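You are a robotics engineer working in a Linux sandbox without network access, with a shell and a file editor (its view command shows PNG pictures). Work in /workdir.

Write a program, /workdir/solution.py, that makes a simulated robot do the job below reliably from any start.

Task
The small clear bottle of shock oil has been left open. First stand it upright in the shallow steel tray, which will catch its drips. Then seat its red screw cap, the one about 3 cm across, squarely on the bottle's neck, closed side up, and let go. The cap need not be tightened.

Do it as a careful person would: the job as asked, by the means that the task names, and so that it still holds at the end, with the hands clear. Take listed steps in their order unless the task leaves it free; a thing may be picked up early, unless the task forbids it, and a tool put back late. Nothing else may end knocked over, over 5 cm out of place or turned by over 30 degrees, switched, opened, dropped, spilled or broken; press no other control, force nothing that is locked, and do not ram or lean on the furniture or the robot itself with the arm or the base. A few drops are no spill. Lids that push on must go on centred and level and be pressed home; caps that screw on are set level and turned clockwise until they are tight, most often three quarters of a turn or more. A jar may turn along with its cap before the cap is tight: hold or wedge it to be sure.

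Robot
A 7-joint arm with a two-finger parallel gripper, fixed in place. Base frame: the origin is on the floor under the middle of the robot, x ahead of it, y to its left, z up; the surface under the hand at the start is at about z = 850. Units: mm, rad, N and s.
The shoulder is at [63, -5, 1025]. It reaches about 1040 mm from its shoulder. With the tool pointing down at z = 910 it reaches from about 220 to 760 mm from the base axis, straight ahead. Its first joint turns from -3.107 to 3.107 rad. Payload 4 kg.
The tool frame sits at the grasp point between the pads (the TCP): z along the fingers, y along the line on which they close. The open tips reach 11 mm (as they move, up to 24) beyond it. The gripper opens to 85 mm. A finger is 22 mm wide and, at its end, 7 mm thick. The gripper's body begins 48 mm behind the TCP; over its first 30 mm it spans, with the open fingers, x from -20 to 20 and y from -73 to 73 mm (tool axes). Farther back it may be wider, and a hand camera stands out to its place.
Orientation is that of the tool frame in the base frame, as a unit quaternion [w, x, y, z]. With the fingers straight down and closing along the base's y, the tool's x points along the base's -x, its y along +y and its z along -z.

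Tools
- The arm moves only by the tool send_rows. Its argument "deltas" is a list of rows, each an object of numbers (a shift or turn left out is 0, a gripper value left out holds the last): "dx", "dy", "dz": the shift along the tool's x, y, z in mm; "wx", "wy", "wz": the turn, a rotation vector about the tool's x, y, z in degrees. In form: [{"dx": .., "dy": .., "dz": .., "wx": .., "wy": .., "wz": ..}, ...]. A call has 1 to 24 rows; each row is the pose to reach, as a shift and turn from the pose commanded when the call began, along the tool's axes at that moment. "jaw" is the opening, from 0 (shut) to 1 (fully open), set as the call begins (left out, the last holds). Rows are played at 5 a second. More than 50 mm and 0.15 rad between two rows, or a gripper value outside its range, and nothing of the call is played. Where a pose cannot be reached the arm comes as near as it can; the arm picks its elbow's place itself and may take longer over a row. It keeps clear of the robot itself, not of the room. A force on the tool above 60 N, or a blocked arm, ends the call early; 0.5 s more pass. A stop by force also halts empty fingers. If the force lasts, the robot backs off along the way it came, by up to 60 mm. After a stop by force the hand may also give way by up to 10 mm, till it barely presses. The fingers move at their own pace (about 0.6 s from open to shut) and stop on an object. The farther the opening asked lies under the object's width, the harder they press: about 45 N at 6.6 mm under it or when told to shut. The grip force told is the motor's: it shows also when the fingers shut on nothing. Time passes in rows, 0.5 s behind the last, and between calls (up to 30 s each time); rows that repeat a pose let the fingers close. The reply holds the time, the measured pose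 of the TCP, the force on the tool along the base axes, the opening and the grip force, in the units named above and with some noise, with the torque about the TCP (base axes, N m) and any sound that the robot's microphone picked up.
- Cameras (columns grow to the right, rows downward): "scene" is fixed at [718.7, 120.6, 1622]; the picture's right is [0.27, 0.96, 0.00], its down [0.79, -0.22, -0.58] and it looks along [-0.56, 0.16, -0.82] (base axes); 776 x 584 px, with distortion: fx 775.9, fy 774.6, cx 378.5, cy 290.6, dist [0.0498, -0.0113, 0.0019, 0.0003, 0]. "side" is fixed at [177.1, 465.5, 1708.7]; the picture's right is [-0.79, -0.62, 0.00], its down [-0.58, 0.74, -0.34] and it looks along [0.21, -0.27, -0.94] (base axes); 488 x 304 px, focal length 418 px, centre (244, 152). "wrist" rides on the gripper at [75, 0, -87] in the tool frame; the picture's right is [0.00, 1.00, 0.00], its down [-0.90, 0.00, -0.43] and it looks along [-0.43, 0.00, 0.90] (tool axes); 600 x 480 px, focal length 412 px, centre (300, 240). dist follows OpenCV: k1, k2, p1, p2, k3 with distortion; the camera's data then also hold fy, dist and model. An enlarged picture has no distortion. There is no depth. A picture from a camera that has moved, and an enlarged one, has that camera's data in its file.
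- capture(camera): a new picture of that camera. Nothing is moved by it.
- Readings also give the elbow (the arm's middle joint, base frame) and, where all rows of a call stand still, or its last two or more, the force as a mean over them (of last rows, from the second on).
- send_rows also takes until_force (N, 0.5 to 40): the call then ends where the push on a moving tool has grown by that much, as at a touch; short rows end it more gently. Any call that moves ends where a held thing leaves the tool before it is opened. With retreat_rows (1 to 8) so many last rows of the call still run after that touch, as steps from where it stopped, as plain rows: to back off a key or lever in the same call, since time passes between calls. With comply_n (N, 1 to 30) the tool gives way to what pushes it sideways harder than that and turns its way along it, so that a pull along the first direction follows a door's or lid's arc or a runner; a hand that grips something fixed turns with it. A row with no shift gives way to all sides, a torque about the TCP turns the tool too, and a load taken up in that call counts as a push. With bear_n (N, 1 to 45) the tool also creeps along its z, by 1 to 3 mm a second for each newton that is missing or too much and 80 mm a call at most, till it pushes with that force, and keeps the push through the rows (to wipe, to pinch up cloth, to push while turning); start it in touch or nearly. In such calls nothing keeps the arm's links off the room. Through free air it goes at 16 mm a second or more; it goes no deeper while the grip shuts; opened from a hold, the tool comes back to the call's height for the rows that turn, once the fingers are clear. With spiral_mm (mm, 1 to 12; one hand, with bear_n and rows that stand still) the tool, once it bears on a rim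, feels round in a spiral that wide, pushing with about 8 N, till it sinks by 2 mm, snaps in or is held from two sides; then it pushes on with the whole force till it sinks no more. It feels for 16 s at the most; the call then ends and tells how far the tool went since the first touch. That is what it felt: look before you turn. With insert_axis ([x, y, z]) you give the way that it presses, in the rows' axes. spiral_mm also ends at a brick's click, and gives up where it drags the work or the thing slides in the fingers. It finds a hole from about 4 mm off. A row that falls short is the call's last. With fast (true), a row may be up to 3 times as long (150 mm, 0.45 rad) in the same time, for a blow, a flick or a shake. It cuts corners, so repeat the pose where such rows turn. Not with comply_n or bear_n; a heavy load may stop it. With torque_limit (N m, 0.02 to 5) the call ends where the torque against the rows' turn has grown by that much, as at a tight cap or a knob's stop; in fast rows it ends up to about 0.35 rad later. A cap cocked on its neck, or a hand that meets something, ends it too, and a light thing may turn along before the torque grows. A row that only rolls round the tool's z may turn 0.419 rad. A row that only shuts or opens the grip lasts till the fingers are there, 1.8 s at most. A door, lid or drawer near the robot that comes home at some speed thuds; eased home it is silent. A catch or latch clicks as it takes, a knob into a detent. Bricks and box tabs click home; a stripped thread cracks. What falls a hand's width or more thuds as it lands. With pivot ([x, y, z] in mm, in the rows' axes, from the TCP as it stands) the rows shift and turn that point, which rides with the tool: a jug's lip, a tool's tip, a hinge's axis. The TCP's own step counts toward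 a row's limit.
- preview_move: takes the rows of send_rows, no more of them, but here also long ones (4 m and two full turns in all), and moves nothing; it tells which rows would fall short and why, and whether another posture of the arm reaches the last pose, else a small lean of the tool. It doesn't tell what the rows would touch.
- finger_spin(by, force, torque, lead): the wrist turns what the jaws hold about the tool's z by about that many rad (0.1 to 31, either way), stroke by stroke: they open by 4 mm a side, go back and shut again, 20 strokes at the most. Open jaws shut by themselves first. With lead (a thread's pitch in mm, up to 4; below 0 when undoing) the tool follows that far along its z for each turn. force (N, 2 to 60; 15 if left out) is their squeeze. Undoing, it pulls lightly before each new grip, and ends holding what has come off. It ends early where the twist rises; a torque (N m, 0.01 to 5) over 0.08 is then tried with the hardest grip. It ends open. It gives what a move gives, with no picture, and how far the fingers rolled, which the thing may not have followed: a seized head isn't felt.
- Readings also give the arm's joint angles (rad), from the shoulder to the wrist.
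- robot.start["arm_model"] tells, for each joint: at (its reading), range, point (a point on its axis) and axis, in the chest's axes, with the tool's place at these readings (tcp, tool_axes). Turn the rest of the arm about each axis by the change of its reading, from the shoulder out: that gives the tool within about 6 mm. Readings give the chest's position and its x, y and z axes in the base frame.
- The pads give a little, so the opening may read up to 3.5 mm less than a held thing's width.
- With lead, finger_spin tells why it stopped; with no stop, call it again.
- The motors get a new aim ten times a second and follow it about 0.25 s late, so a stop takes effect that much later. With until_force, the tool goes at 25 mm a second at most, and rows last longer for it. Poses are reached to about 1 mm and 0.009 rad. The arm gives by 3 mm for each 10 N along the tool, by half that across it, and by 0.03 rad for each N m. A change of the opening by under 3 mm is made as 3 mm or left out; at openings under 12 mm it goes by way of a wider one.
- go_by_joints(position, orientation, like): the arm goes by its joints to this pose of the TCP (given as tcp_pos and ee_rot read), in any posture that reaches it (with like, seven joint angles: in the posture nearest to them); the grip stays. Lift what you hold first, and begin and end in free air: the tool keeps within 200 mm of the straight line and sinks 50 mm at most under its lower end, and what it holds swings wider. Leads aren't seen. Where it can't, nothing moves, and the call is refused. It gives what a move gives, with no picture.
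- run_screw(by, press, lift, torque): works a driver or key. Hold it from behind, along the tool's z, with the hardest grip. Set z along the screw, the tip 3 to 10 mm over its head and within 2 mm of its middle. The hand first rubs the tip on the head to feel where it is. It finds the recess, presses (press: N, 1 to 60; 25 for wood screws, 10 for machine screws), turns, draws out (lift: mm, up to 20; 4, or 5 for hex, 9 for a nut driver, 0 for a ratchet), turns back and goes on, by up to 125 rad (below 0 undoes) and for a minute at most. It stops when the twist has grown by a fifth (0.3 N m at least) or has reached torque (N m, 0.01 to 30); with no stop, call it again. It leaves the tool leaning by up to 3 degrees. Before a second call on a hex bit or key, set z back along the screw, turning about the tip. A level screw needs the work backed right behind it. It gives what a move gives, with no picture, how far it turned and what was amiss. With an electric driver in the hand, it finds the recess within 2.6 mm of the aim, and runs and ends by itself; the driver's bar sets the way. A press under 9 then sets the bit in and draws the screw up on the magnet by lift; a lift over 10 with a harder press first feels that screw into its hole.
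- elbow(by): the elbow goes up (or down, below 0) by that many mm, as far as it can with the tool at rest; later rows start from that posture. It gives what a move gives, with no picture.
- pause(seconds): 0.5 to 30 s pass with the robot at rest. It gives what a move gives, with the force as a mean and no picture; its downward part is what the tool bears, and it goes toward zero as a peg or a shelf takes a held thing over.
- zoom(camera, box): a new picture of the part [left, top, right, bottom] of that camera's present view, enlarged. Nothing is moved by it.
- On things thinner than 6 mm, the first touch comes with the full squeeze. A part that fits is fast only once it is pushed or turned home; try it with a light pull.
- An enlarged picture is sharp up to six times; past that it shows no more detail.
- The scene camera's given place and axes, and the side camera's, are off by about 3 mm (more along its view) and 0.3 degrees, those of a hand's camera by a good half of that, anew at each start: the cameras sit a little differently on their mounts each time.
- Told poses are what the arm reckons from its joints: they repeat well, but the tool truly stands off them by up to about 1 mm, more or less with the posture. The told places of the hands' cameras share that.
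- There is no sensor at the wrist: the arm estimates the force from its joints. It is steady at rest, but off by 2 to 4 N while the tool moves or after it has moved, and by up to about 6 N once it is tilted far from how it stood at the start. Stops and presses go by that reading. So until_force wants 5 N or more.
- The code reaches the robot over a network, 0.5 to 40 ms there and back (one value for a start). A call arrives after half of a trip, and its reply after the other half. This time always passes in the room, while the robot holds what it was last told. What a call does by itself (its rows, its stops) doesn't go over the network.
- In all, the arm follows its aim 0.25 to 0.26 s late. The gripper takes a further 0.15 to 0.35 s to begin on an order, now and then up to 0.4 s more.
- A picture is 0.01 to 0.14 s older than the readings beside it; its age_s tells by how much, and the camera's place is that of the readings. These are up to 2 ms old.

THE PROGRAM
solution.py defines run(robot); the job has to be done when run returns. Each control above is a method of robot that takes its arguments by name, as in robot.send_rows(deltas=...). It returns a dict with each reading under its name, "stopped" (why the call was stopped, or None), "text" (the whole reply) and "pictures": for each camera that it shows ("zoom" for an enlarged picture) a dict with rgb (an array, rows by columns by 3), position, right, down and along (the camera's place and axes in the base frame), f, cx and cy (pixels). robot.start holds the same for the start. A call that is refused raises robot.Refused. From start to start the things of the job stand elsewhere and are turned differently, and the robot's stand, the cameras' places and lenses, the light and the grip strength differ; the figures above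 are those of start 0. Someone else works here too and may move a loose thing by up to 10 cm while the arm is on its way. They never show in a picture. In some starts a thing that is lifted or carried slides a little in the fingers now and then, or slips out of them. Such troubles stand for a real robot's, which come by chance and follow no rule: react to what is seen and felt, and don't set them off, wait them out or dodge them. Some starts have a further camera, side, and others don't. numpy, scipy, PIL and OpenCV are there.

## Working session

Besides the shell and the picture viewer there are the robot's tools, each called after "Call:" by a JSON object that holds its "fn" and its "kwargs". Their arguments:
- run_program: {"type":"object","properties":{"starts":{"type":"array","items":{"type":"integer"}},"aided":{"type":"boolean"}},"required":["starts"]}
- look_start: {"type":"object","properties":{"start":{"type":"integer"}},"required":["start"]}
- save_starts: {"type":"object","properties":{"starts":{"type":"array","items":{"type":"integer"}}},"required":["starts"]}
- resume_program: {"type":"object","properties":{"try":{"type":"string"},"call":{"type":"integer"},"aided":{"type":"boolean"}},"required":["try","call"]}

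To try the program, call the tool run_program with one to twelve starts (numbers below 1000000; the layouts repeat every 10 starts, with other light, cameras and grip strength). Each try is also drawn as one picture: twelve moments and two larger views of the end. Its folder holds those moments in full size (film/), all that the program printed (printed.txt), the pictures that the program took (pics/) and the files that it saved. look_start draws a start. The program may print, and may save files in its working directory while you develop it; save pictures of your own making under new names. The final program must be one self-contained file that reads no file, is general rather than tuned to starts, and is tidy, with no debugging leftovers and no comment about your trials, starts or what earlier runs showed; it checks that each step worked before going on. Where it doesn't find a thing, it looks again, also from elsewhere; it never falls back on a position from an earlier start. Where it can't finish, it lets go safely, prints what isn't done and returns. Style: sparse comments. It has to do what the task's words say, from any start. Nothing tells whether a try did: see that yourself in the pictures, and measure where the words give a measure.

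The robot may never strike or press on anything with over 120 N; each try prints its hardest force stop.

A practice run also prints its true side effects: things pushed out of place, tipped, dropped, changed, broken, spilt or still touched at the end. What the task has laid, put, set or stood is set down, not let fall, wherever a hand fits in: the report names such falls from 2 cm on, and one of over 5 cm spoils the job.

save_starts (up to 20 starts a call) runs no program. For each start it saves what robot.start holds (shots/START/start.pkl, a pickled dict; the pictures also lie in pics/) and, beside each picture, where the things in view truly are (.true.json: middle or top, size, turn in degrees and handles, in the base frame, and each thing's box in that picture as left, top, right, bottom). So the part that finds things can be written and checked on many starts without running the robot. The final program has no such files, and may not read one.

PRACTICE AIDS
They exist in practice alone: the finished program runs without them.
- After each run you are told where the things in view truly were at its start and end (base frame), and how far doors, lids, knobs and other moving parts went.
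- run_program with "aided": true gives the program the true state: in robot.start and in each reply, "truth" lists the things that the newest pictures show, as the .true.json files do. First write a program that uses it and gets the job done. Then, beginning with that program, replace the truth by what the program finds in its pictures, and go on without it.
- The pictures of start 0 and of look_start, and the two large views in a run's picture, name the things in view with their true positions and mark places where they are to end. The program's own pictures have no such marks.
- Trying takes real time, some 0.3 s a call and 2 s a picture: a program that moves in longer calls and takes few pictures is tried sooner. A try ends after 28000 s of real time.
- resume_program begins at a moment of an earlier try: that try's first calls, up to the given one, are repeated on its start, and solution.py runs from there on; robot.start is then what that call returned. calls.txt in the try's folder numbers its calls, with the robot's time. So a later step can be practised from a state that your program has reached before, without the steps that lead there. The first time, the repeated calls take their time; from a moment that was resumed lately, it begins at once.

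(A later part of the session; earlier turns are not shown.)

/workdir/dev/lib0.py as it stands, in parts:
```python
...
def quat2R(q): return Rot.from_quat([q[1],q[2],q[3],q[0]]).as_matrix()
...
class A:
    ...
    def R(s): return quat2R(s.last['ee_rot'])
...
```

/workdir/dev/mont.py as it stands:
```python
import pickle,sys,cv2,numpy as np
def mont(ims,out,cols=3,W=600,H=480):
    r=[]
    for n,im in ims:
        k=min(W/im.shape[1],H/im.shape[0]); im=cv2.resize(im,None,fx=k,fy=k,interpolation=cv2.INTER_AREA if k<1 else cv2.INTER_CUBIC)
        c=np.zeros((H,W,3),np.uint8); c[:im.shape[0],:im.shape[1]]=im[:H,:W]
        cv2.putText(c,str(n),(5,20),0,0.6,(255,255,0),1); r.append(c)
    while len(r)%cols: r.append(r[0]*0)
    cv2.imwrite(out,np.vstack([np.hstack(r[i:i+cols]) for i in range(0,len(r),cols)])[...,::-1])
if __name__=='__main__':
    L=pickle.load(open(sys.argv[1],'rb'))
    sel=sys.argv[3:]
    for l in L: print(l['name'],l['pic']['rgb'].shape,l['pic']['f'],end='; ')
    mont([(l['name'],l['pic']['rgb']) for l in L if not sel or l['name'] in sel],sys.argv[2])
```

```bash
cd /workdir; cat dev/lib0.py > solution.py; cat >> solution.py <<'E'
def run(robot):
    a=A(robot); out=[]
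    cmd=np.zeros(3)
    robot.send_rows(deltas=[dict(dz=-20)])
    r=robot.send_rows(deltas=[dict(dz=0)]*3)
    p0=np.array(r['tcp_pos']); R0=quat2R(r['ee_rot'])
    def go(d,n=1,hold=0,tag='',**k):
        nonlocal cmd
        d=np.array(d,float)
        rows=[dict(zip(('dx','dy','dz'),d*i/n)) for i in range(1,n+1)]
        r=robot.send_rows(deltas=rows+[rows[-1]]*hold,**k)
        cmd=cmd+d
        m=R0.T@(np.array(r['tcp_pos'])-p0); w=Rot.from_matrix(R0.T@quat2R(r['ee_rot'])).as_rotvec()
        out.append(f"{tag:6s} t{r['clock']:.1f} d{d} err {np.round(m-cmd,1)} rot {np.round(w*1000).astype(int)} F{r['force']}")
    for i in range(3): go([0,0,0],tag='still')
    for i in range(6): go([0.3,0,0],tag='x')
    for i in range(4): go([-0.3,0,0],tag='x')
    for i in range(5): go([0,0.1,0],tag='y')
    for i in range(4): go([0,0,1],tag='z')
    for i in range(4): go([0,0,-1],1,4,tag='zhold')
    for i in range(3): go([0,0,3],3,tag='zf',until_force=5)
    for i in range(3): go([0,0,-3],3,tag='z3')
    for i in range(3): go([0,0,0],2,tag='bear',bear_n=1) if i==0 else go([0,0,0],tag='still')
    for i in range(3): go([0,0,-20],1,tag='zbig'); go([0,0,0],tag='still')
    print('\n'.join(out))
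E
```

```text
(no output)
```

Call:
{"fn": "resume_program", "kwargs": {"try": "005_start0", "call": 39}}

```text
start 0: the program ran to its end; ended at 75 s after 43 calls; force stops 0; side effects: oil bottle/cap is still touched; picture: runs/008_start0/film.png
truly, at the start (base frame, mm): shock oil bottle middle [455.0, 391.0, 906.0], turned -8.0 degrees; steel parts tray top [314.0, 399.0, 852.0], turned -45.0 degrees; lid middle [441.0, 159.0, 858.0], turned -45.0 degrees; steel parts tray middle [314.0, 399.0, 860.0], turned -45.0 degrees; front right wheel middle [644.0, 390.0, 966.0], turned to -0.0 degrees (shut 0.0, open 360.0); steering tie rod middle [670.0, 342.0, 957.0], turned to -0.0 degrees (shut 0.0, open 30.0); steering servo arm middle [676.0, 346.0, 962.0], turned to 0.0 degrees (shut 0.0, open 30.0); front left wheel middle [716.0, 317.0, 938.0], turned to -0.0 degrees (shut 0.0, open 360.0); battery strap middle [703.0, 465.0, 1003.0], turned to 180.0 degrees (shut 0.0, open 180.0); light kit lead middle [656.0, 395.0, 859.0], turned -45.0 degrees; cream pack plug middle [705.0, 483.0, 1009.0], turned 142.0 degrees; pack wire middle [721.0, 460.0, 1002.0]; pack wire middle [724.0, 463.0, 1003.0]; crawler chassis middle [738.0, 412.0, 967.0], turned -45.0 degrees; battery pack middle [749.0, 422.0, 989.0], turned -45.0 degrees; crawler battery socket middle [725.0, 452.0, 948.0], turned 135.0 degrees
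truly, at the end (base frame, mm): shock oil bottle middle [314.0, 398.0, 908.0], turned -9.0 degrees; steel parts tray top [314.0, 399.0, 852.0], turned -45.0 degrees; lid middle [314.0, 398.0, 1056.0], turned -45.0 degrees; steel parts tray middle [314.0, 399.0, 860.0], turned -45.0 degrees; front right wheel middle [644.0, 390.0, 966.0], turned to -0.0 degrees (shut 0.0, open 360.0); battery strap middle [703.0, 465.0, 1003.0], turned to 180.0 degrees (shut 0.0, open 180.0); light kit lead middle [656.0, 395.0, 859.0], turned -45.0 degrees; cream pack plug middle [705.0, 483.0, 1009.0], turned 142.0 degrees; pack wire middle [721.0, 460.0, 1002.0]; pack wire middle [724.0, 463.0, 1003.0]; front left wheel middle [716.0, 317.0, 938.0], turned to -0.0 degrees (shut 0.0, open 360.0); crawler chassis middle [738.0, 412.0, 967.0], turned -45.0 degrees; battery pack middle [749.0, 422.0, 989.0], turned -45.0 degrees
truly, parts that move: front right wheel turns from 0 (shut) to 360 (open) degrees: -0 at the start, -0 to -0 on the way, -0 at the end; steering tie rod turns from 0 (shut) to 30 (open) degrees: -0 at the start, -0 to -0 on the way, -0 at the end; steering servo arm turns from 0 (shut) to 30 (open) degrees: 0 at the start, 0 to 0 on the way, 0 at the end; front left wheel turns from 0 (shut) to 360 (open) degrees: -0 at the start, -0 to -0 on the way, -0 at the end; battery strap turns from 0 (shut) to 180 (open) degrees: 180 at the start, 180 to 180 on the way, 180 at the end
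0.2] rot [0 0 0] F[-0.8, 0.7, 0.9]
x      t46.8 d[-0.3  0.   0. ] err [0.6 0.  0.1] rot [0 0 0] F[-0.8, 0.7, 0.7]
x      t47.5 d[-0.3  0.   0. ] err [-0.2  0.2 -0.2] rot [0 0 0] F[-1.0, 0.8, 0.9]
x      t48.2 d[-0.3  0.   0. ] err [0.2 0.3 0. ] rot [0 0 0] F[-0.9, 0.8, 1.0]
x      t48.9 d[-0.3  0.   0. ] err [ 0.5  0.3 -0.1] rot [0 0 0] F[-0.9, 0.8, 1.0]
y      t49.6 d[0.  0.1 0. ] err [ 0.5  0.2 -0.1] rot [0 0 0] F[-1.0, 0.7, 1.0]
y      t50.4 d[0.  0.1 0. ] err [ 0.5  1.1 -0.2] rot [0 0 0] F[-0.5, 1.0, 0.4]
y      t51.1 d[0.  0.1 0. ] err [ 0.4  0.9 -0.2] rot [0 0 0] F[-0.5, 0.9, 0.4]
y      t51.8 d[0.  0.1 0. ] err [ 0.4  0.8 -0.2] rot [0 0 0] F[-0.5, 1.0, 0.3]
y      t52.5 d[0.  0.1 0. ] err [ 0.4  0.7 -0.2] rot [0 0 0] F[-0.5, 1.1, 0.4]
z      t53.2 d[0. 0. 1.] err [0.3 0.5 0. ] rot [0 0 0] F[-0.7, 1.1, 0.7]
z      t53.9 d[0. 0. 1.] err [0.4 0.5 0.2] rot [0 0 0] F[-0.8, 0.1, 0.6]
z      t54.6 d[0. 0. 1.] err [0.2 0.5 0.2] rot [-2  0  0] F[-0.3, 1.2, 1.5]
z      t55.3 d[0. 0. 1.] err [ 0.3  0.4 -0.7] rot [0 0 0] F[-0.3, 1.1, 1.6]
zhold  t56.8 d[ 0.  0. -1.] err [0.2 0.4 0.2] rot [0 0 0] F[-0.4, 1.0, 1.6]
zhold  t58.3 d[ 0.  0. -1.] err [0.4 0.6 0. ] rot [0 0 0] F[0.6, 0.9, 1.4]
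zhold  t59.8 d[ 0.  0. -1.] err [0.6 0.5 0.2] rot [0 0 0] F[0.7, 1.0, 1.8]
zhold  t61.3 d[ 0.  0. -1.] err [0.2 0.7 0.2] rot [0 0 0] F[1.3, 0.4, 0.7]
zf     t62.4 d[0. 0. 3.] err [0.3 0.8 0.2] rot [0 0 0] F[-0.2, 0.8, 0.9]
zf     t63.5 d[0. 0. 3.] err [ 0.2  1.  -0.3] rot [0 0 0] F[-0.1, 0.6, -0.4]
zf     t64.7 d[0. 0. 3.] err [ 0.4  0.6 -0.3] rot [0 0 0] F[-0.2, 1.7, 0.5]
z3     t65.8 d[ 0.  0. -3.] err [ 0.4  0.7 -0.3] rot [-2  0  0] F[-0.9, 0.8, 0.8]
z3     t66.9 d[ 0.  0. -3.] err [ 0.4  0.6 -0.2] rot [-2  0  0] F[-0.3, 0.6, 0.5]
z3     t68.0 d[ 0.  0. -3.] err [0.3 0.7 0.3] rot [0 0 0] F[-0.5, 0.5, 0.8]
bear   t68.9 d[0. 0. 0.] err [0.3 0.6 0.3] rot [0 0 0] F[-0.5, 0.7, 0.7]
still  t69.6 d[0. 0. 0.] err [0.3 0.6 0.3] rot [0 0 0] F[-0.5, 0.5, 0.8]
still  t70.3 d[0. 0. 0.] err [0.3 0.6 0.3] rot [0 0 0] F[-0.5, 0.5, 0.8]
zbig   t71.0 d[  0.   0. -20.] err [0.2 0.7 0.1] rot [0 2 0] F[0.6, 1.0, -0.3]
still  t71.7 d[0. 0. 0.] err [ 0.2  0.6 -0.2] rot [0 0 0] F[0.4, 0.7, 0.0]
zbig   t72.6 d[  0.   0. -20.] err [ 0.4  0.6 -0.2] rot [0 0 0] F[0.0, 0.7, -0.2]
still  t73.3 d[0. 0. 0.] err [0.4 0.4 0.2] rot [0 0 0] F[0.1, 0.7, 0.0]
zbig   t74.0 d[  0.   0. -20.] err [ 0.1  0.4 -0.2] rot [0 2 0] F[0.3, 3.0, 0.4]
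still  t74.7 d[0. 0. 0.] err [ 0.2  0.5 -0.1] rot [0 0 0] F[0.1, 2.9, 0.5]
```

```bash
cd /workdir; cut -c1-100 runs/008_start0/printed.txt | head -16
```

```text
still  t40.5 d[0. 0. 0.] err [ 0.   0.  -0.1] rot [0 0 0] F[-0.4, 1.3, 0.9]
still  t41.2 d[0. 0. 0.] err [ 0.   0.  -0.1] rot [0 0 0] F[-0.4, 1.3, 1.0]
still  t41.9 d[0. 0. 0.] err [ 0.   0.  -0.1] rot [0 0 0] F[-0.4, 1.2, 0.9]
x      t42.6 d[0.3 0.  0. ] err [-0.3  0.  -0.1] rot [0 0 0] F[-0.4, 1.2, 1.0]
x      t43.3 d[0.3 0.  0. ] err [-0.6  0.  -0.1] rot [0 0 0] F[-0.4, 1.2, 1.0]
x      t44.0 d[0.3 0.  0. ] err [0.5 0.4 0.1] rot [0 0 0] F[-0.6, 0.7, 0.7]
x      t44.7 d[0.3 0.  0. ] err [0.1 0.4 0. ] rot [0 0 0] F[-0.7, 0.7, 0.7]
x      t45.4 d[0.3 0.  0. ] err [-0.2  0.3  0. ] rot [0 0 0] F[-0.5, 0.7, 0.7]
x      t46.1 d[0.3 0.  0. ] err [0.5 0.1 0.2] rot [0 0 0] F[-0.8, 0.7, 0.9]
x      t46.8 d[-0.3  0.   0. ] err [0.6 0.  0.1] rot [0 0 0] F[-0.8, 0.7, 0.7]
x      t47.5 d[-0.3  0.   0. ] err [-0.2  0.2 -0.2] rot [0 0 0] F[-1.0, 0.8, 0.9]
x      t48.2 d[-0.3  0.   0. ] err [0.2 0.3 0. ] rot [0 0 0] F[-0.9, 0.8, 1.0]
x      t48.9 d[-0.3  0.   0. ] err [ 0.5  0.3 -0.1] rot [0 0 0] F[-0.9, 0.8, 1.0]
y      t49.6 d[0.  0.1 0. ] err [ 0.5  0.2 -0.1] rot [0 0 0] F[-1.0, 0.7, 1.0]
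y      t50.4 d[0.  0.1 0. ] err [ 0.5  1.1 -0.2] rot [0 0 0] F[-0.5, 1.0, 0.4]
y      t51.1 d[0.  0.1 0. ] err [ 0.4  0.9 -0.2] rot [0 0 0] F[-0.5, 0.9, 0.4]
```

```bash
cd /workdir; python3 - <<'E'
import pickle,sys
sys.path.insert(0,'dev')
from mont import mont
ims=[]
for s,c in [(2,'side'),(12,'side'),(3,'side'),(13,'side'),(2,'scene'),(17,'scene')]:
    ims.append((f'{s}{c}',pickle.load(open(f'shots/{s}/start.pkl','rb'))['pictures'][c]['rgb']))
mont(ims,'dev/a.png',2,800,520)
for s in range(20):
    p=pickle.load(open(f'shots/{s}/start.pkl','rb'))['pictures']
    print(s,p['side']['position'],p['side']['f'],p['side']['rgb'].shape,p['scene']['f'],p['scene'].get('dist'),p['scene'].get('model'),p['side'].get('dist'),p['wrist'].get('dist'))
E
```

```text
0 [ 177.1  465.5 1708.7] 417.6 (304, 488, 3) 775.9 [ 0.0498 -0.0113  0.0019  0.0003  0.    ] radial None None
1 [ 118.3  350.7 1768.3] 417.6 (304, 488, 3) 690.2 [ 0.0498 -0.0113  0.0019  0.0003  0.    ] radial None None
2 [ 541.7  333.6 1753.5] 361.1 (304, 488, 3) 763.5 [ 0.0498 -0.0113  0.0019  0.0003  0.    ] radial None None
3 [ 635.8   18.3 1808.3] 401.6 (304, 488, 3) 762.1 [ 0.0498 -0.0113  0.0019  0.0003  0.    ] radial None None
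4 [ 622.5    7.3 2043.4] 417.6 (304, 488, 3) 750.7 [ 0.0498 -0.0113  0.0019  0.0003  0.    ] radial None None
5 [ 257.1  200.1 1767.2] 348.1 (304, 488, 3) 787.6 [ 0.0498 -0.0113  0.0019  0.0003  0.    ] radial None None
6 [ 223.8  493.6 1711.2] 417.6 (304, 488, 3) 779.1 [ 0.0498 -0.0113  0.0019  0.0003  0.    ] radial None None
7 [ 152.8  411.8 1718.3] 417.6 (304, 488, 3) 787.6 [ 0.0498 -0.0113  0.0019  0.0003  0.    ] radial None None
8 [  99.1   36.8 1713.9] 417.6 (304, 488, 3) 687.1 [ 0.0498 -0.0113  0.0019  0.0003  0.    ] radial None None
9 [ 275.8  342.5 1758.6] 417.6 (304, 488, 3) 763.2 [ 0.0498 -0.0113  0.0019  0.0003  0.    ] radial None None
10 [ 166.7  240.6 1739.7] 417.6 (304, 488, 3) 665.7 [ 0.0498 -0.0113  0.0019  0.0003  0.    ] radial None None
11 [ 860.4  340.9 2026.4] 417.6 (304, 488, 3) 778.6 [ 0.0498 -0.0113  0.0019  0.0003  0.    ] radial None None
12 [ 322.5  111.9 1770.5] 364.7 (304, 488, 3) 723.3 [ 0.0498 -0.0113  0.0019  0.0003  0.    ] radial None None
13 [ 454.2  475.2 1752.3] 345.6 (304, 488, 3) 787.6 [ 0.0498 -0.0113  0.0019  0.0003  0.    ] radial None None
14 [ 272.8 -149.2 2050.3] 417.6 (304, 488, 3) 787.6 [ 0.0498 -0.0113  0.0019  0.0003  0.    ] radial None None
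15 [ 620.3  161.9 1750.6] 417.6 (304, 488, 3) 787.6 [ 0.0498 -0.0113  0.0019  0.0003  0.    ] radial None None
16 [ 345.7  212.1 1814.3] 413.5 (304, 488, 3) 787.6 [ 0.0498 -0.0113  0.0019  0.0003  0.    ] radial None None
17 [ 529.6  386.  1747.2] 351.7 (304, 488, 3) 744.2 [ 0.0498 -0.0113  0.0019  0.0003  0.    ] radial None None
18 [ 496.4   59.  2064.2] 417.6 (304, 488, 3) 787.6 [ 0.0498 -0.0113  0.0019  0.0003  0.    ] radial None None
19 [ 495.4   87.  1721.6] 417.6 (304, 488, 3) 763.2 [ 0.0498 -0.0113  0.0019  0.0003  0.    ] radial None None
```

View /workdir/dev/a.png

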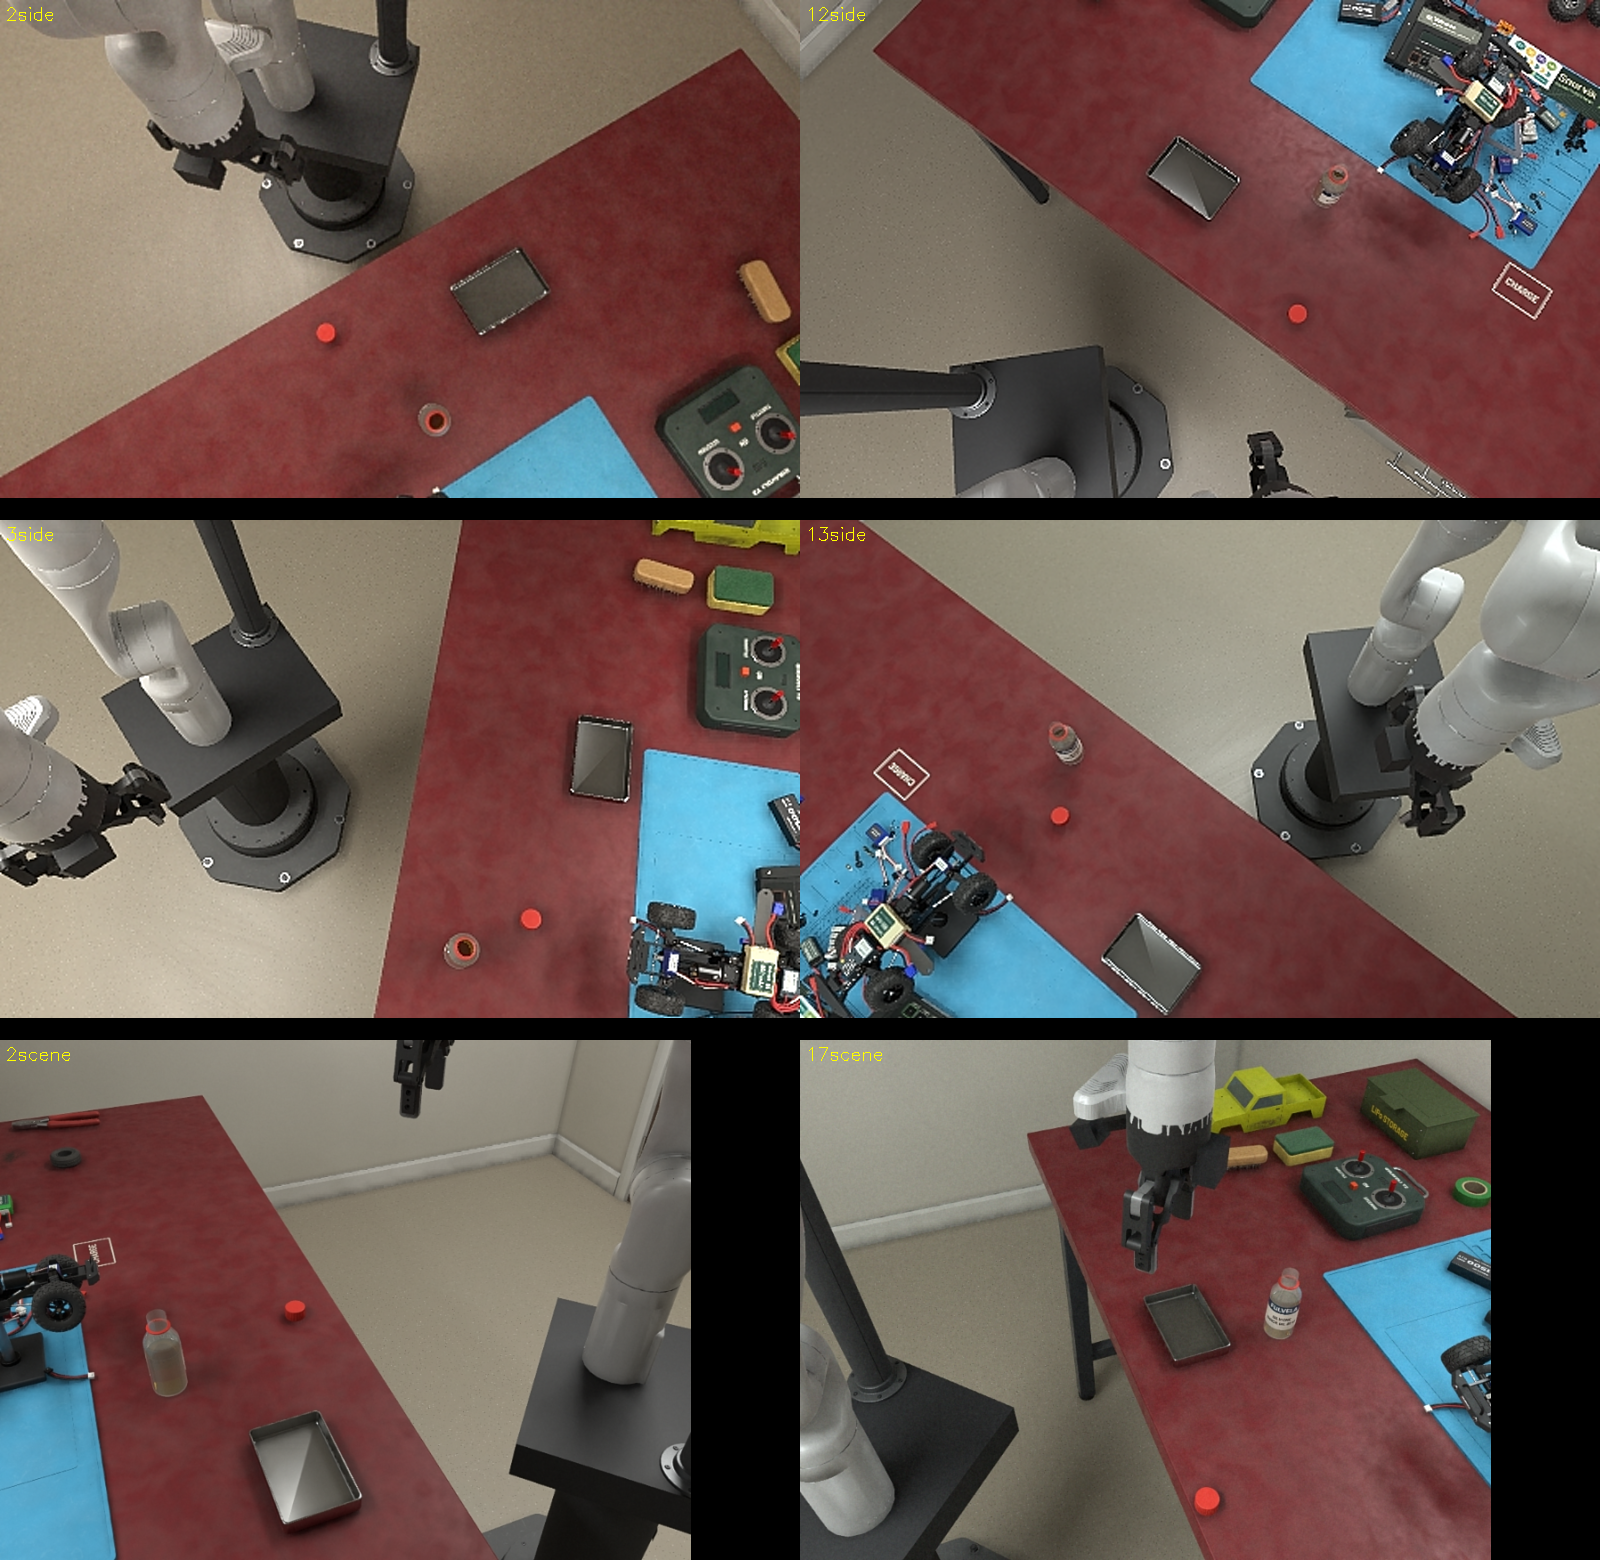

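```bash
cd /workdir; cat > dev/handview.py <<'E'
import pickle,sys,numpy as np,cv2
sys.path.insert(0,'dev')
from mont import mont
from lib0 import quat2R
def pr(p,P):
    d=P-p['position']; z=d@p['along']; x=d@p['right']/z; y=d@p['down']/z
    if 'dist' in p:
        k1,k2,p1,p2,k3=p['dist']; r=x*x+y*y; g=1+k1*r+k2*r*r
        x,y=x*g+2*p1*x*y+p2*(r+2*x*x),y*g+p1*(r+2*y*y)+2*p2*x*y
    return np.stack([p['cx']+p['f']*x,p['cy']+p.get('fy',p['f'])*y],-1)
boxes=[((-20,20),(-73,73),(48,78)),((-70,-35),(-22,22),(80,125)),((45,100),(-22,22),(80,125)),((-45,45),(-45,45),(85,200)),((45,100),(-45,45),(160,195))]
ims=[]
for s,c in [(17,'scene'),(6,'scene'),(11,'scene'),(14,'scene'),(12,'scene'),(7,'scene')]:
    d=pickle.load(open(f'shots/{s}/start.pkl','rb')); p=d['pictures'][c]; R=quat2R(d['ee_rot']); T=np.array(d['tcp_pos'])
    K=3; im=cv2.resize(p['rgb'],None,fx=K,fy=K,interpolation=cv2.INTER_CUBIC); im=(255*(im/255.)**0.6).astype(np.uint8)
    for (xs,ys,hs),col in zip(boxes[:3],[(0,255,0),(255,0,0),(0,255,255)]):
        P=np.array([[x,y,-h] for x in xs for y in ys for h in hs],float)
        u=(pr(p,T+P@R.T)*K).astype(int)
        for i in range(8):
            for b in (1,2,4):
                if not i&b: cv2.line(im,tuple(u[i]),tuple(u[i|b]),col,1)
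    c0=(pr(p,T+R@[0,0,-90.])*K).astype(int)
    x0=max(0,c0[0]-450); y0=max(0,c0[1]-360)
    ims.append((s,im[y0:y0+720,x0:x0+900]))
mont(ims,'dev/a.png',3,560,450)
E
python3 dev/handview.py
```

```text
(no output)
```

View /workdir/dev/a.png

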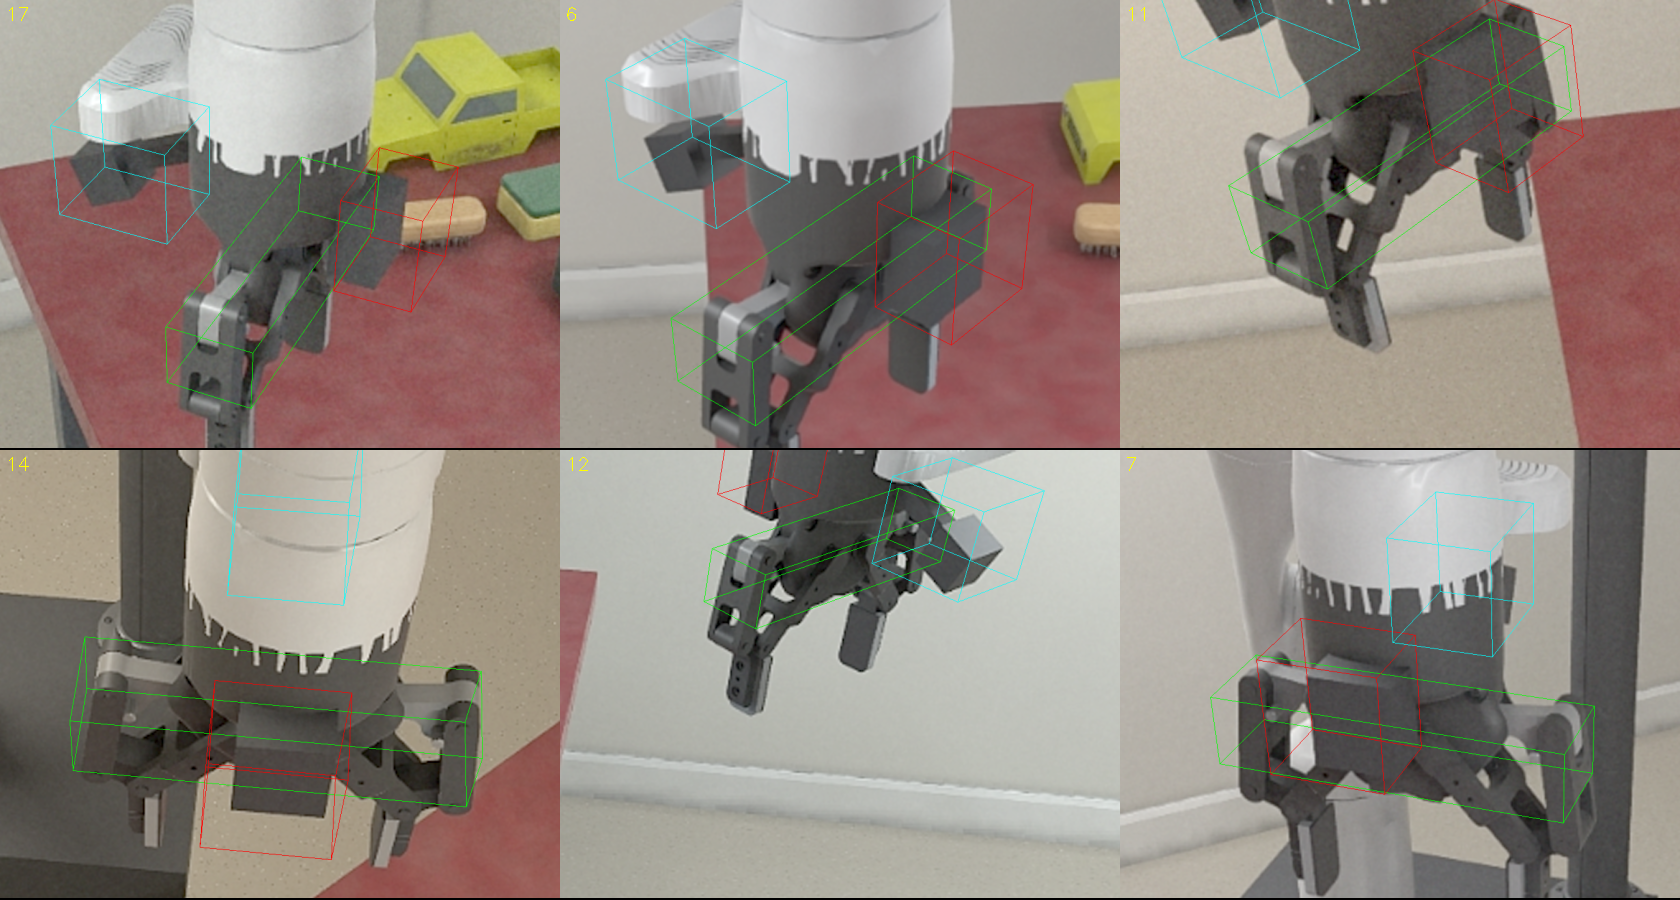

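```bash
cd /workdir; cat > dev/logger.py <<'E'


class _Logged:
    def __init__(self, robot):
        self._r = robot; self.start = robot.start; self.Refused = robot.Refused; self.log = []; self.tag = ''; self.notes = []
        self._add('start', {}, robot.start)
    def _add(self, name, kw, r):
        r = dict(r)
        if r.get('truth'):
            r['truth'] = [t for t in r['truth'] if t['name'] in ('lid', 'shock oil bottle', 'steel parts tray') and 'centre' in t]
        r['pictures'] = {c: dict(p, rgb=cv2.imencode('.png', p['rgb'], [16, 1])[1]) for c, p in (r.get('pictures') or {}).items()}
        import traceback
        where = [f.name for f in traceback.extract_stack() if 'solution' in f.filename][:-2]
        self.log.append(dict(call=name, kw=kw, r=r, tag=self.tag, where=where))
    def __getattr__(self, name):
        def call(**kw):
            r = getattr(self._r, name)(**kw); self._add(name, kw, r); return r
        return call


_run = run


def run(robot):
    import pickle
    robot = _Logged(robot)
    try:
        _run(robot)
    finally:
        pickle.dump(robot.log, open('log.pkl', 'wb'))
E
cat > dev/aided.py <<'E'
import numpy as np, cv2
from scipy.spatial.transform import Rotation
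def hand_frame(yaw, lean):
    return Rotation.from_euler('ZY', [yaw, -lean], degrees=True).as_matrix() @ np.diag([-1., 1, -1])
CAM=np.array([75,0,-87.]); AL=np.array([-0.4291,0,0.9032])
class Arm:
    def __init__(s, robot):
        s.robot=robot; s.state=robot.start; s.yaw=0; s.lean=0; s.sync()
    @property
    def pos(s): return np.array(s.state['tcp_pos'],float)
    def sync(s):
        q=s.state['ee_rot']; s.p=s.pos; s.R=Rotation.from_quat([*q[1:],q[0]]).as_matrix()
    def az(s,p): return np.degrees(np.arctan2(p[1],p[0]-60))
    def joints(s,p,yaw,lean):
        q=Rotation.from_matrix(hand_frame(yaw,lean)).as_quat(); az=np.radians(s.az(p))
        s.state=s.robot.go_by_joints(position=[float(v) for v in p],orientation=[float(v) for v in (q[3],*q[:3])],like=[az,0.3,0,1.2,0,1.6,np.pi+np.radians(yaw)-az])
        s.yaw,s.lean=yaw,lean; s.sync()
    def move(s,p,yaw=None,lean=None,step=35,hold=0,**kw):
        yaw=s.yaw if yaw is None else yaw; lean=s.lean if lean is None else lean
        p=np.array(p,float); p0=s.p
        n=int(max(1,np.ceil(np.linalg.norm(p-p0)/step),np.ceil(np.hypot(yaw-s.yaw,lean-s.lean)/7.5)))
        poses=[(p0+(p-p0)*t,hand_frame(s.yaw+(yaw-s.yaw)*t,s.lean+(lean-s.lean)*t)) for t in np.arange(1,n+1)/n]
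        poses+=[poses[-1]]*hold
        for i in range(0,len(poses),24):
            ch=poses[i:i+24]
            rows=[dict(zip(('dx','dy','dz','wx','wy','wz'),map(float,[*(s.R.T@(a-s.p)),*Rotation.from_matrix(s.R.T@b).as_rotvec(degrees=True)]))) for a,b in ch]
            s.state=s.robot.send_rows(deltas=rows,**kw); s.p,s.R=ch[-1]
            err=s.pos-s.p
            if s.state['stopped'] or np.linalg.norm(err)>2.5:
                if 'changed by as much' not in str(s.state['stopped']): print('STOP',s.robot.tag,s.state['stopped'],np.round(err,1))
                s.p=s.pos; break
            s.p=s.p+0.3*err
        s.yaw,s.lean=yaw,lean
    def jaw(s,w,n=2):
        s.state=s.robot.send_rows(deltas=[{'dx':0}]*n,jaw=w/85)
def run(robot):
    a=Arm(robot); T={}
    def upd(r):
        for t in r.get('truth') or []:
            k={'lid':'cap','shock oil bottle':'bot','steel parts tray':'tray'}.get(t['name'])
            if k and 'centre' in t: T[k]=np.array(t['centre'])
    upd(robot.start)
    def snap(tag,P=None,h=60,cam='wrist'):
        robot.tag=tag; r=robot.capture(camera=cam); upd(r)
        if P is not None:
            p=r['pictures'][cam]; d=np.array(P)-p['position']; z=d@p['along']; u=p['cx']+p['f']*d@p['right']/z; v=p['cy']+p['f']*d@p['down']/z
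            u=np.clip(u,1.25*h,600-1.25*h); v=np.clip(v,h,480-h)
            robot.zoom(camera=cam,box=[int(u-1.25*h),int(v-h),int(u+1.25*h),int(v+h)])
    def aim(P,dist,lean=10,turn=-30):
        yaw=a.az(P)+turn; R=hand_frame(yaw,lean); return np.array(P)-R@(AL*dist+CAM),yaw,lean
    def at(P,z,turn=-30,lean=10,along=19,**k):
        yaw=a.az(P)+turn; R=hand_frame(yaw,lean); a.move(np.array([P[0],P[1],z])-R[:,2]*along,yaw,lean,**k)
    mid=(T['cap']+T['bot']+T.get('tray',np.array([450,480,0])))/3; mid[2]=850
    a.move(a.p+[0,0,max(0,1150-a.p[2])])
    a.joints(*aim(mid,480,0)); snap('survey'); snap('scene',cam='scene')
    if 'tray' not in T: a.move(*aim([450,480,850],400)); snap('survey2')
    a.move(*aim(T['tray'],330)); snap('tray')
    a.move(*aim(T['cap'],330)); snap('cap_far',T['cap'])
    ring=lambda: T['bot']+[0,0,38]
    a.move(*aim(ring(),240)); snap('bot_far',ring())
    for i in range(3):
        b=T['bot'].copy(); at(b,990,jaw=50/85,hold=1); snap('bot_hover',ring(),70)
        if np.linalg.norm(T['bot']-b)<2: break
    at(b,950.5,step=10,until_force=8); snap('bot_down')
    a.jaw(16); snap('bot_grip',ring(),80)
    at(b,950.5+32,step=10); snap('bot_lift',ring(),80)
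    t=T['tray'].copy(); at((b+t)/2,982.5,step=20); snap('bot_mid'); at(t,982.5,step=20); snap('bot_over',ring(),80)
    t=T['tray'].copy(); at(t,982.5); at(t,940,step=4,until_force=5); snap('bot_set')
    a.jaw(50); at(t,1000,step=10,hold=1); snap('bot_placed',ring(),70)
    for i in range(3):
        c=T['cap'].copy(); at(c,1020,jaw=55/85); snap('cap_high',T['cap'])
        if np.linalg.norm(T['cap']-c)>2: continue
        at(c,895,hold=1,until_force=10); snap('cap_hover',T['cap'],70)
        if np.linalg.norm(T['cap']-c)<2: break
        at(c,1020)
    at(c,858,step=8,until_force=8); snap('cap_down')
    a.jaw(22); snap('cap_grip',T['cap'],80)
    at(c,900,step=15); snap('cap_lift')
    at(c,1010,step=25); snap('cap_up',T['cap'],80)
    b=T['bot'].copy(); at(b,1005,step=25,hold=1); snap('seat_high',(T['cap']+ring())/2,100)
    b=T['bot'].copy(); at(b,976,step=10,hold=1); snap('seat_low',(T['cap']+ring())/2,80)
    at(b,958,step=2,until_force=5); snap('seat',(T['cap']+ring())/2,80)
    if a.pos[2]>988: at(b,1000,step=5); return
    a.jaw(50); at(b,1000,step=10,hold=1); snap('done',ring()+[0,0,15],70)
    a.move(*aim(ring()+[0,0,15],190,30),hold=1); snap('done_obl',ring()+[0,0,15],60)
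E
cat dev/aided.py dev/logger.py > solution.py
cat > dev/logs.py <<'E'
import pickle,cv2,numpy as np,glob,sys
def load(path):
    L=pickle.load(open(path if path.endswith('pkl') else path+'/log.pkl','rb'))
    for l in L:
        for c,p in l['r']['pictures'].items(): p['rgb']=cv2.imdecode(p['rgb'],1)
    return L
def tru(l):
    return {{'lid':'cap','shock oil bottle':'bot','steel parts tray':'tray'}[t['name']]:t for t in l['r'].get('truth') or []}
if __name__=='__main__':
  for d in sys.argv[1:]:
    L=pickle.load(open(d+'/log.pkl','rb')); print('==',d); prev={}; st=None; ptcp=None
    for l in L:
        r=l['r']
        if 'tcp_pos' in r:
            st=r
            extra=[x for x in r['text'].split('\n') if not x.startswith(('clock','tcp_pos','ee_rot','force','moment','gripper_','joint','elbow','chest','stopped in row'))]
            if extra: print('   ',l['tag'],extra)
        if l['call'] in('capture','start'):
            T=tru(l); s=''
            for k,t in T.items():
                c=np.array(t['centre']+[t['tilt']])
                held=(k=='bot' and l['tag'] in('bot_lift','bot_mid','bot_over','bot_set')) or (k=='cap' and l['tag'] in('cap_lift','cap_up','seat_high','seat_low','seat'))
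                if held:
                    rel=c[2]-st['tcp_pos'][2]
                    if abs(rel-prev.get(k+'r',rel))>1.4 or c[3]>1: s+=f" SLIDE {k} rel {prev.get(k+'r',0):.1f}->{rel:.1f} {c} w{st['gripper_width']}"
                    prev[k+'r']=rel
                else:
                    if k in prev and np.abs(c-prev[k]).max()>2.5: s+=f" MOVED {k} {prev[k]}->{c}"
                    prev[k+'r']=c[2]-st['tcp_pos'][2]
                prev[k]=c
            if l['tag']=='seat': s+=f" seat: {T['cap']['centre']} {T['bot']['centre']}"
            if s: print('   ',l['tag'],st['clock'],s)
E
```

```text
(no output)
```

Call:
{"fn": "run_program", "kwargs": {"starts": [1,2,3,6], "aided": true}}

```text
start 1: the program ran to its end; ended at 48 s after 61 calls; force stops 0; side effects: oil bottle/cap is still touched; picture: runs/009_start1/film.png
truly, at the start (base frame, mm): shock oil bottle middle [501.0, 364.0, 906.0], turned -175.0 degrees; steel parts tray top [475.0, 490.0, 852.0], turned -45.0 degrees; lid middle [602.0, 249.0, 858.0], turned -45.0 degrees
truly, at the end (base frame, mm): shock oil bottle middle [476.0, 490.0, 908.0], turned -167.0 degrees; steel parts tray top [475.0, 490.0, 852.0], turned -45.0 degrees; lid middle [475.0, 489.0, 1000.0], turned -28.0 degrees; steel parts tray middle [475.0, 490.0, 860.0], turned -45.0 degrees; front right wheel middle [714.0, 390.0, 966.0], turned to -0.0 degrees (shut 0.0, open 360.0); right steering knuckle middle [722.0, 382.0, 963.0], turned to 0.0 degrees (shut 0.0, open 28.0); cream pack balance plug middle [765.0, 446.0, 988.0], turned 10.0 degrees; battery strap middle [773.0, 465.0, 1003.0], turned to 180.0 degrees (shut 0.0, open 180.0); cream pack plug middle [776.0, 483.0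, 1009.0], turned 142.0 degrees; radio power switch middle [513.0, 768.0, 892.0], slid to 0.0 (shut 0.0, open 10.0); balance wire middle [778.0, 440.0, 995.0]; steering stick middle [572.0, 762.0, 913.0], turned to -0.0 degrees (shut 0.0, open 25.0); steering tie rod middle [741.0, 342.0, 957.0], turned to -0.0 degrees (shut 0.0, open 30.0); balance wire middle [780.0, 437.0, 996.0]; light kit lead middle [727.0, 395.0, 859.0], turned -45.0 degrees; balance wire middle [782.0, 441.0, 996.0]
truly, parts that move: front right wheel turns from 0 (shut) to 360 (open) degrees: -0 at the start, -0 to -0 on the way, -0 at the end; right steering knuckle turns from 0 (shut) to 28 (open) degrees: 0 at the start, 0 to 0 on the way, 0 at the end; steering tie rod turns from 0 (shut) to 30 (open) degrees: -0 at the start, -0 to -0 on the way, -0 at the end; steering servo arm turns from 0 (shut) to 30 (open) degrees: 0 at the start, 0 to 0 on the way, 0 at the end; battery strap turns from 0 (shut) to 180 (open) degrees: 180 at the start, 180 to 180 on the way, 180 at the end; radio power switch slides from 0 (shut) to 10 (open) mm: 0 at the start, 0 to 0 on the way, 0 at the end; steering stick turns from 0 (shut) to 25 (open) degrees: -0 at the start, -0 to -0 on the way, -0 at the end; left steering knuckle turns from 0 (shut) to 28 (open) degrees: 0 at the start, 0 to 0 on the way, 0 at the end

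start 2: the program ran to its end; ended at 58 s after 67 calls; force stops 0; side effects: oil bottle/cap on the floor; picture: runs/009_start2/film.png
truly, at the start (base frame, mm): shock oil bottle middle [571.0, 392.0, 906.0], turned 38.0 degrees; steel parts tray top [363.0, 448.0, 852.0], turned -45.0 degrees; lid middle [490.0, 207.0, 858.0], turned -45.0 degrees; steel parts tray middle [363.0, 448.0, 860.0], turned -45.0 degrees
truly, at the end (base frame, mm): shock oil bottle middle [366.0, 447.0, 908.0], turned 69.0 degrees; steel parts tray top [363.0, 448.0, 852.0], turned -45.0 degrees; lid middle [1285.0, 518.0, 8.0], turned -45.0 degrees; steel parts tray middle [363.0, 448.0, 860.0], turned -45.0 degrees; front right wheel middle [679.0, 425.0, 966.0], turned to -0.0 degrees (shut 0.0, open 360.0); light kit lead middle [692.0, 430.0, 859.0], turned -45.0 degrees; cream pack balance plug middle [729.0, 481.0, 988.0], turned 10.0 degrees; radio power switch middle [478.0, 803.0, 892.0], slid to 0.0 (shut 0.0, open 10.0); battery strap middle [738.0, 500.0, 1003.0], turned to 180.0 degrees (shut 0.0, open 180.0); balance wire middle [745.0, 472.0, 996.0]; cream pack plug middle [740.0, 518.0, 1009.0], turned 142.0 degrees; cleaning brush middle [268.0, 834.0, 867.0], turned 35.0 degrees; steering stick middle [537.0, 798.0, 913.0], turned to -0.0 degrees (shut 0.0, open 25.0); pack wire middle [756.0, 495.0, 1002.0]; radio transmitter middle [504.0, 830.0, 869.0], turned -45.0 degrees; controller lead middle [762.0, 482.0, 971.0]
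truly, parts that move: front right wheel turns from 0 (shut) to 360 (open) degrees: -0 at the start, -0 to -0 on the way, -0 at the end; steering tie rod turns from 0 (shut) to 30 (open) degrees: -0 at the start, -0 to -0 on the way, -0 at the end; front left wheel turns from 0 (shut) to 360 (open) degrees: -0 at the start, -0 to -0 on the way, -0 at the end; charger mode key slides from 0 (shut) to 1 (open) mm: -0 at the start, -0 to -0 on the way, -0 at the end; steering stick turns from 0 (shut) to 25 (open) degrees: -0 at the start, -0 to -0 on the way, -0 at the end; radio power switch slides from 0 (shut) to 10 (open) mm: 0 at the start, 0 to 0 on the way, 0 at the end; throttle stick turns from 0 (shut) to 25 (open) degrees: 0 at the start, 0 to 0 on the way, 0 at the end; battery strap turns from 0 (shut) to 180 (open) degrees: 180 at the start, 180 to 180 on the way, 180 at the end
STOP cap_up stopped in row 6: the held thing left the tool; the commanded pose is now the measured one [  68.9 -131.5    2.6]
STOP seat_high None [39.6 14.2 -0. ]
STOP seat_low None [-1.4 11.9 -0.2]
STOP seat None [-3.9 -0.2 -0. ]
STOP done None [-4.2  9.5 -0.1]

start 3: the program ran to its end; ended at 68 s after 67 calls; force stops 0; side effects: none; picture: runs/009_start3/film.png
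truly, at the start (base frame, mm): shock oil bottle middle [633.0, 120.0, 906.0], turned -132.0 degrees; steel parts tray top [527.0, 470.0, 852.0], turned -45.0 degrees; lid middle [654.0, 230.0, 858.0], turned -45.0 degrees
truly, at the end (base frame, mm): shock oil bottle middle [526.0, 469.0, 908.0], turned -98.0 degrees; steel parts tray top [527.0, 470.0, 852.0], turned -45.0 degrees; lid middle [526.0, 469.0, 963.0], turned -21.0 degrees; steel parts tray middle [527.0, 470.0, 860.0], turned -45.0 degrees; front right wheel middle [750.0, 354.0, 966.0], turned to -0.0 degrees (shut 0.0, open 360.0); steering stick middle [608.0, 727.0, 913.0], turned to -0.0 degrees (shut 0.0, open 25.0); cream pack balance plug middle [800.0, 410.0, 988.0], turned 10.0 degrees; battery strap middle [809.0, 429.0, 1003.0], turned to 180.0 degrees (shut 0.0, open 180.0); cream pack plug middle [811.0, 447.0, 1009.0], turned 141.0 degrees; balance wire middle [814.0, 404.0, 995.0]; steering tie rod middle [777.0, 306.0, 957.0], turned to -0.0 degrees (shut 0.0, open 30.0); balance wire middle [816.0, 401.0, 996.0]; balance wire middle [817.0, 405.0, 996.0]; steering servo arm middle [783.0, 311.0, 962.0], turned to 0.0 degrees (shut 0.0, open 30.0); light kit lead middle [763.0, 359.0, 859.0], turned -45.0 degrees; radio transmitter middle [575.0, 759.0, 869.0], turned -45.0 degrees
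truly, parts that move: front right wheel turns from 0 (shut) to 360 (open) degrees: -0 at the start, -0 to -0 on the way, -0 at the end; steering tie rod turns from 0 (shut) to 30 (open) degrees: -0 at the start, -0 to -0 on the way, -0 at the end; battery strap turns from 0 (shut) to 180 (open) degrees: 180 at the start, 180 to 180 on the way, 180 at the end; steering stick turns from 0 (shut) to 25 (open) degrees: -0 at the start, -0 to -0 on the way, -0 at the end; throttle stick turns from 0 (shut) to 25 (open) degrees: 0 at the start, 0 to 0 on the way, 0 at the end; radio power switch slides from 0 (shut) to 10 (open) mm: 0 at the start, 0 to 0 on the way, 0 at the end; front left wheel turns from 0 (shut) to 360 (open) degrees: -0 at the start, -0 to -0 on the way, -0 at the end; steering servo arm turns from 0 (shut) to 30 (open) degrees: 0 at the start, 0 to 0 on the way, 0 at the end

start 6: the program ran to its end; ended at 56 s after 67 calls; force stops 0; side effects: none; picture: runs/009_start6/film.png
truly, at the start (base frame, mm): shock oil bottle middle [503.0, 306.0, 906.0], turned -76.0 degrees; steel parts tray top [493.0, 508.0, 852.0], turned -45.0 degrees; lid middle [621.0, 268.0, 858.0], turned -45.0 degrees; front right wheel middle [714.0, 390.0, 966.0], turned to -0.0 degrees (shut 0.0, open 360.0); right steering knuckle middle [722.0, 382.0, 963.0], turned to 0.0 degrees (shut 0.0, open 28.0); steering tie rod middle [741.0, 342.0, 957.0], turned to -0.0 degrees (shut 0.0, open 30.0); steering servo arm middle [747.0, 346.0, 962.0], turned to 0.0 degrees (shut 0.0, open 30.0); left steering knuckle middle [779.0, 325.0, 941.0], turned to 0.0 degrees (shut 0.0, open 28.0); front left wheel middle [787.0, 317.0, 938.0], turned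 to -0.0 degrees (shut 0.0, open 360.0); steel parts tray middle [493.0, 508.0, 860.0], turned -45.0 degrees; battery strap middle [773.0, 465.0, 1003.0], turned to 180.0 degrees (shut 0.0, open 180.0); light kit lead middle [727.0, 395.0, 859.0], turned -45.0 degrees; cream pack plug middle [776.0, 483.0, 1009.0], turned 142.0 degrees; pack wire middle [794.0, 463.0, 1003.0]; crawler chassis middle [809.0, 412.0, 967.0], turned -45.0 degrees; battery pack middle [819.0, 422.0, 989.0], turned -45.0 degrees
truly, at the end (base frame, mm): shock oil bottle middle [492.0, 508.0, 908.0], turned -61.0 degrees; steel parts tray top [493.0, 508.0, 852.0], turned -45.0 degrees; lid middle [492.0, 508.0, 963.0], turned -21.0 degrees; steel parts tray middle [493.0, 508.0, 860.0], turned -45.0 degrees; front right wheel middle [714.0, 390.0, 966.0], turned to -0.0 degrees (shut 0.0, open 360.0); right steering knuckle middle [722.0, 382.0, 963.0], turned to 0.0 degrees (shut 0.0, open 28.0); radio power switch middle [513.0, 768.0, 892.0], slid to 0.0 (shut 0.0, open 10.0); steering stick middle [572.0, 762.0, 913.0], turned to -0.0 degrees (shut 0.0, open 25.0); battery strap middle [773.0, 465.0, 1003.0], turned to 180.0 degrees (shut 0.0, open 180.0); cream pack plug middle [776.0, 483.0, 1009.0], turned 142.0 degrees; steering tie rod middle [741.0, 342.0, 957.0], turned to -0.0 degrees (shut 0.0, open 30.0); steering servo arm middle [747.0, 346.0, 962.0], turned to 0.0 degrees (shut 0.0, open 30.0); light kit lead middle [727.0, 395.0, 859.0], turned -45.0 degrees; radio transmitter middle [540.0, 795.0, 869.0], turned -45.0 degrees; pack wire middle [794.0, 463.0, 1003.0]; throttle stick middle [507.0, 828.0, 913.0], turned to 0.0 degrees (shut 0.0, open 25.0)
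truly, parts that move: front right wheel turns from 0 (shut) to 360 (open) degrees: -0 at the start, -0 to -0 on the way, -0 at the end; right steering knuckle turns from 0 (shut) to 28 (open) degrees: 0 at the start, 0 to 0 on the way, 0 at the end; steering tie rod turns from 0 (shut) to 30 (open) degrees: -0 at the start, -0 to -0 on the way, -0 at the end; steering servo arm turns from 0 (shut) to 30 (open) degrees: 0 at the start, 0 to 0 on the way, 0 at the end; left steering knuckle turns from 0 (shut) to 28 (open) degrees: 0 at the start, 0 to 0 on the way, 0 at the end; front left wheel turns from 0 (shut) to 360 (open) degrees: -0 at the start, -0 to -0 on the way, -0 at the end; battery strap turns from 0 (shut) to 180 (open) degrees: 180 at the start, 180 to 180 on the way, 180 at the end; radio power switch slides from 0 (shut) to 10 (open) mm: 0 at the start, 0 to 0 on the way, 0 at the end
```

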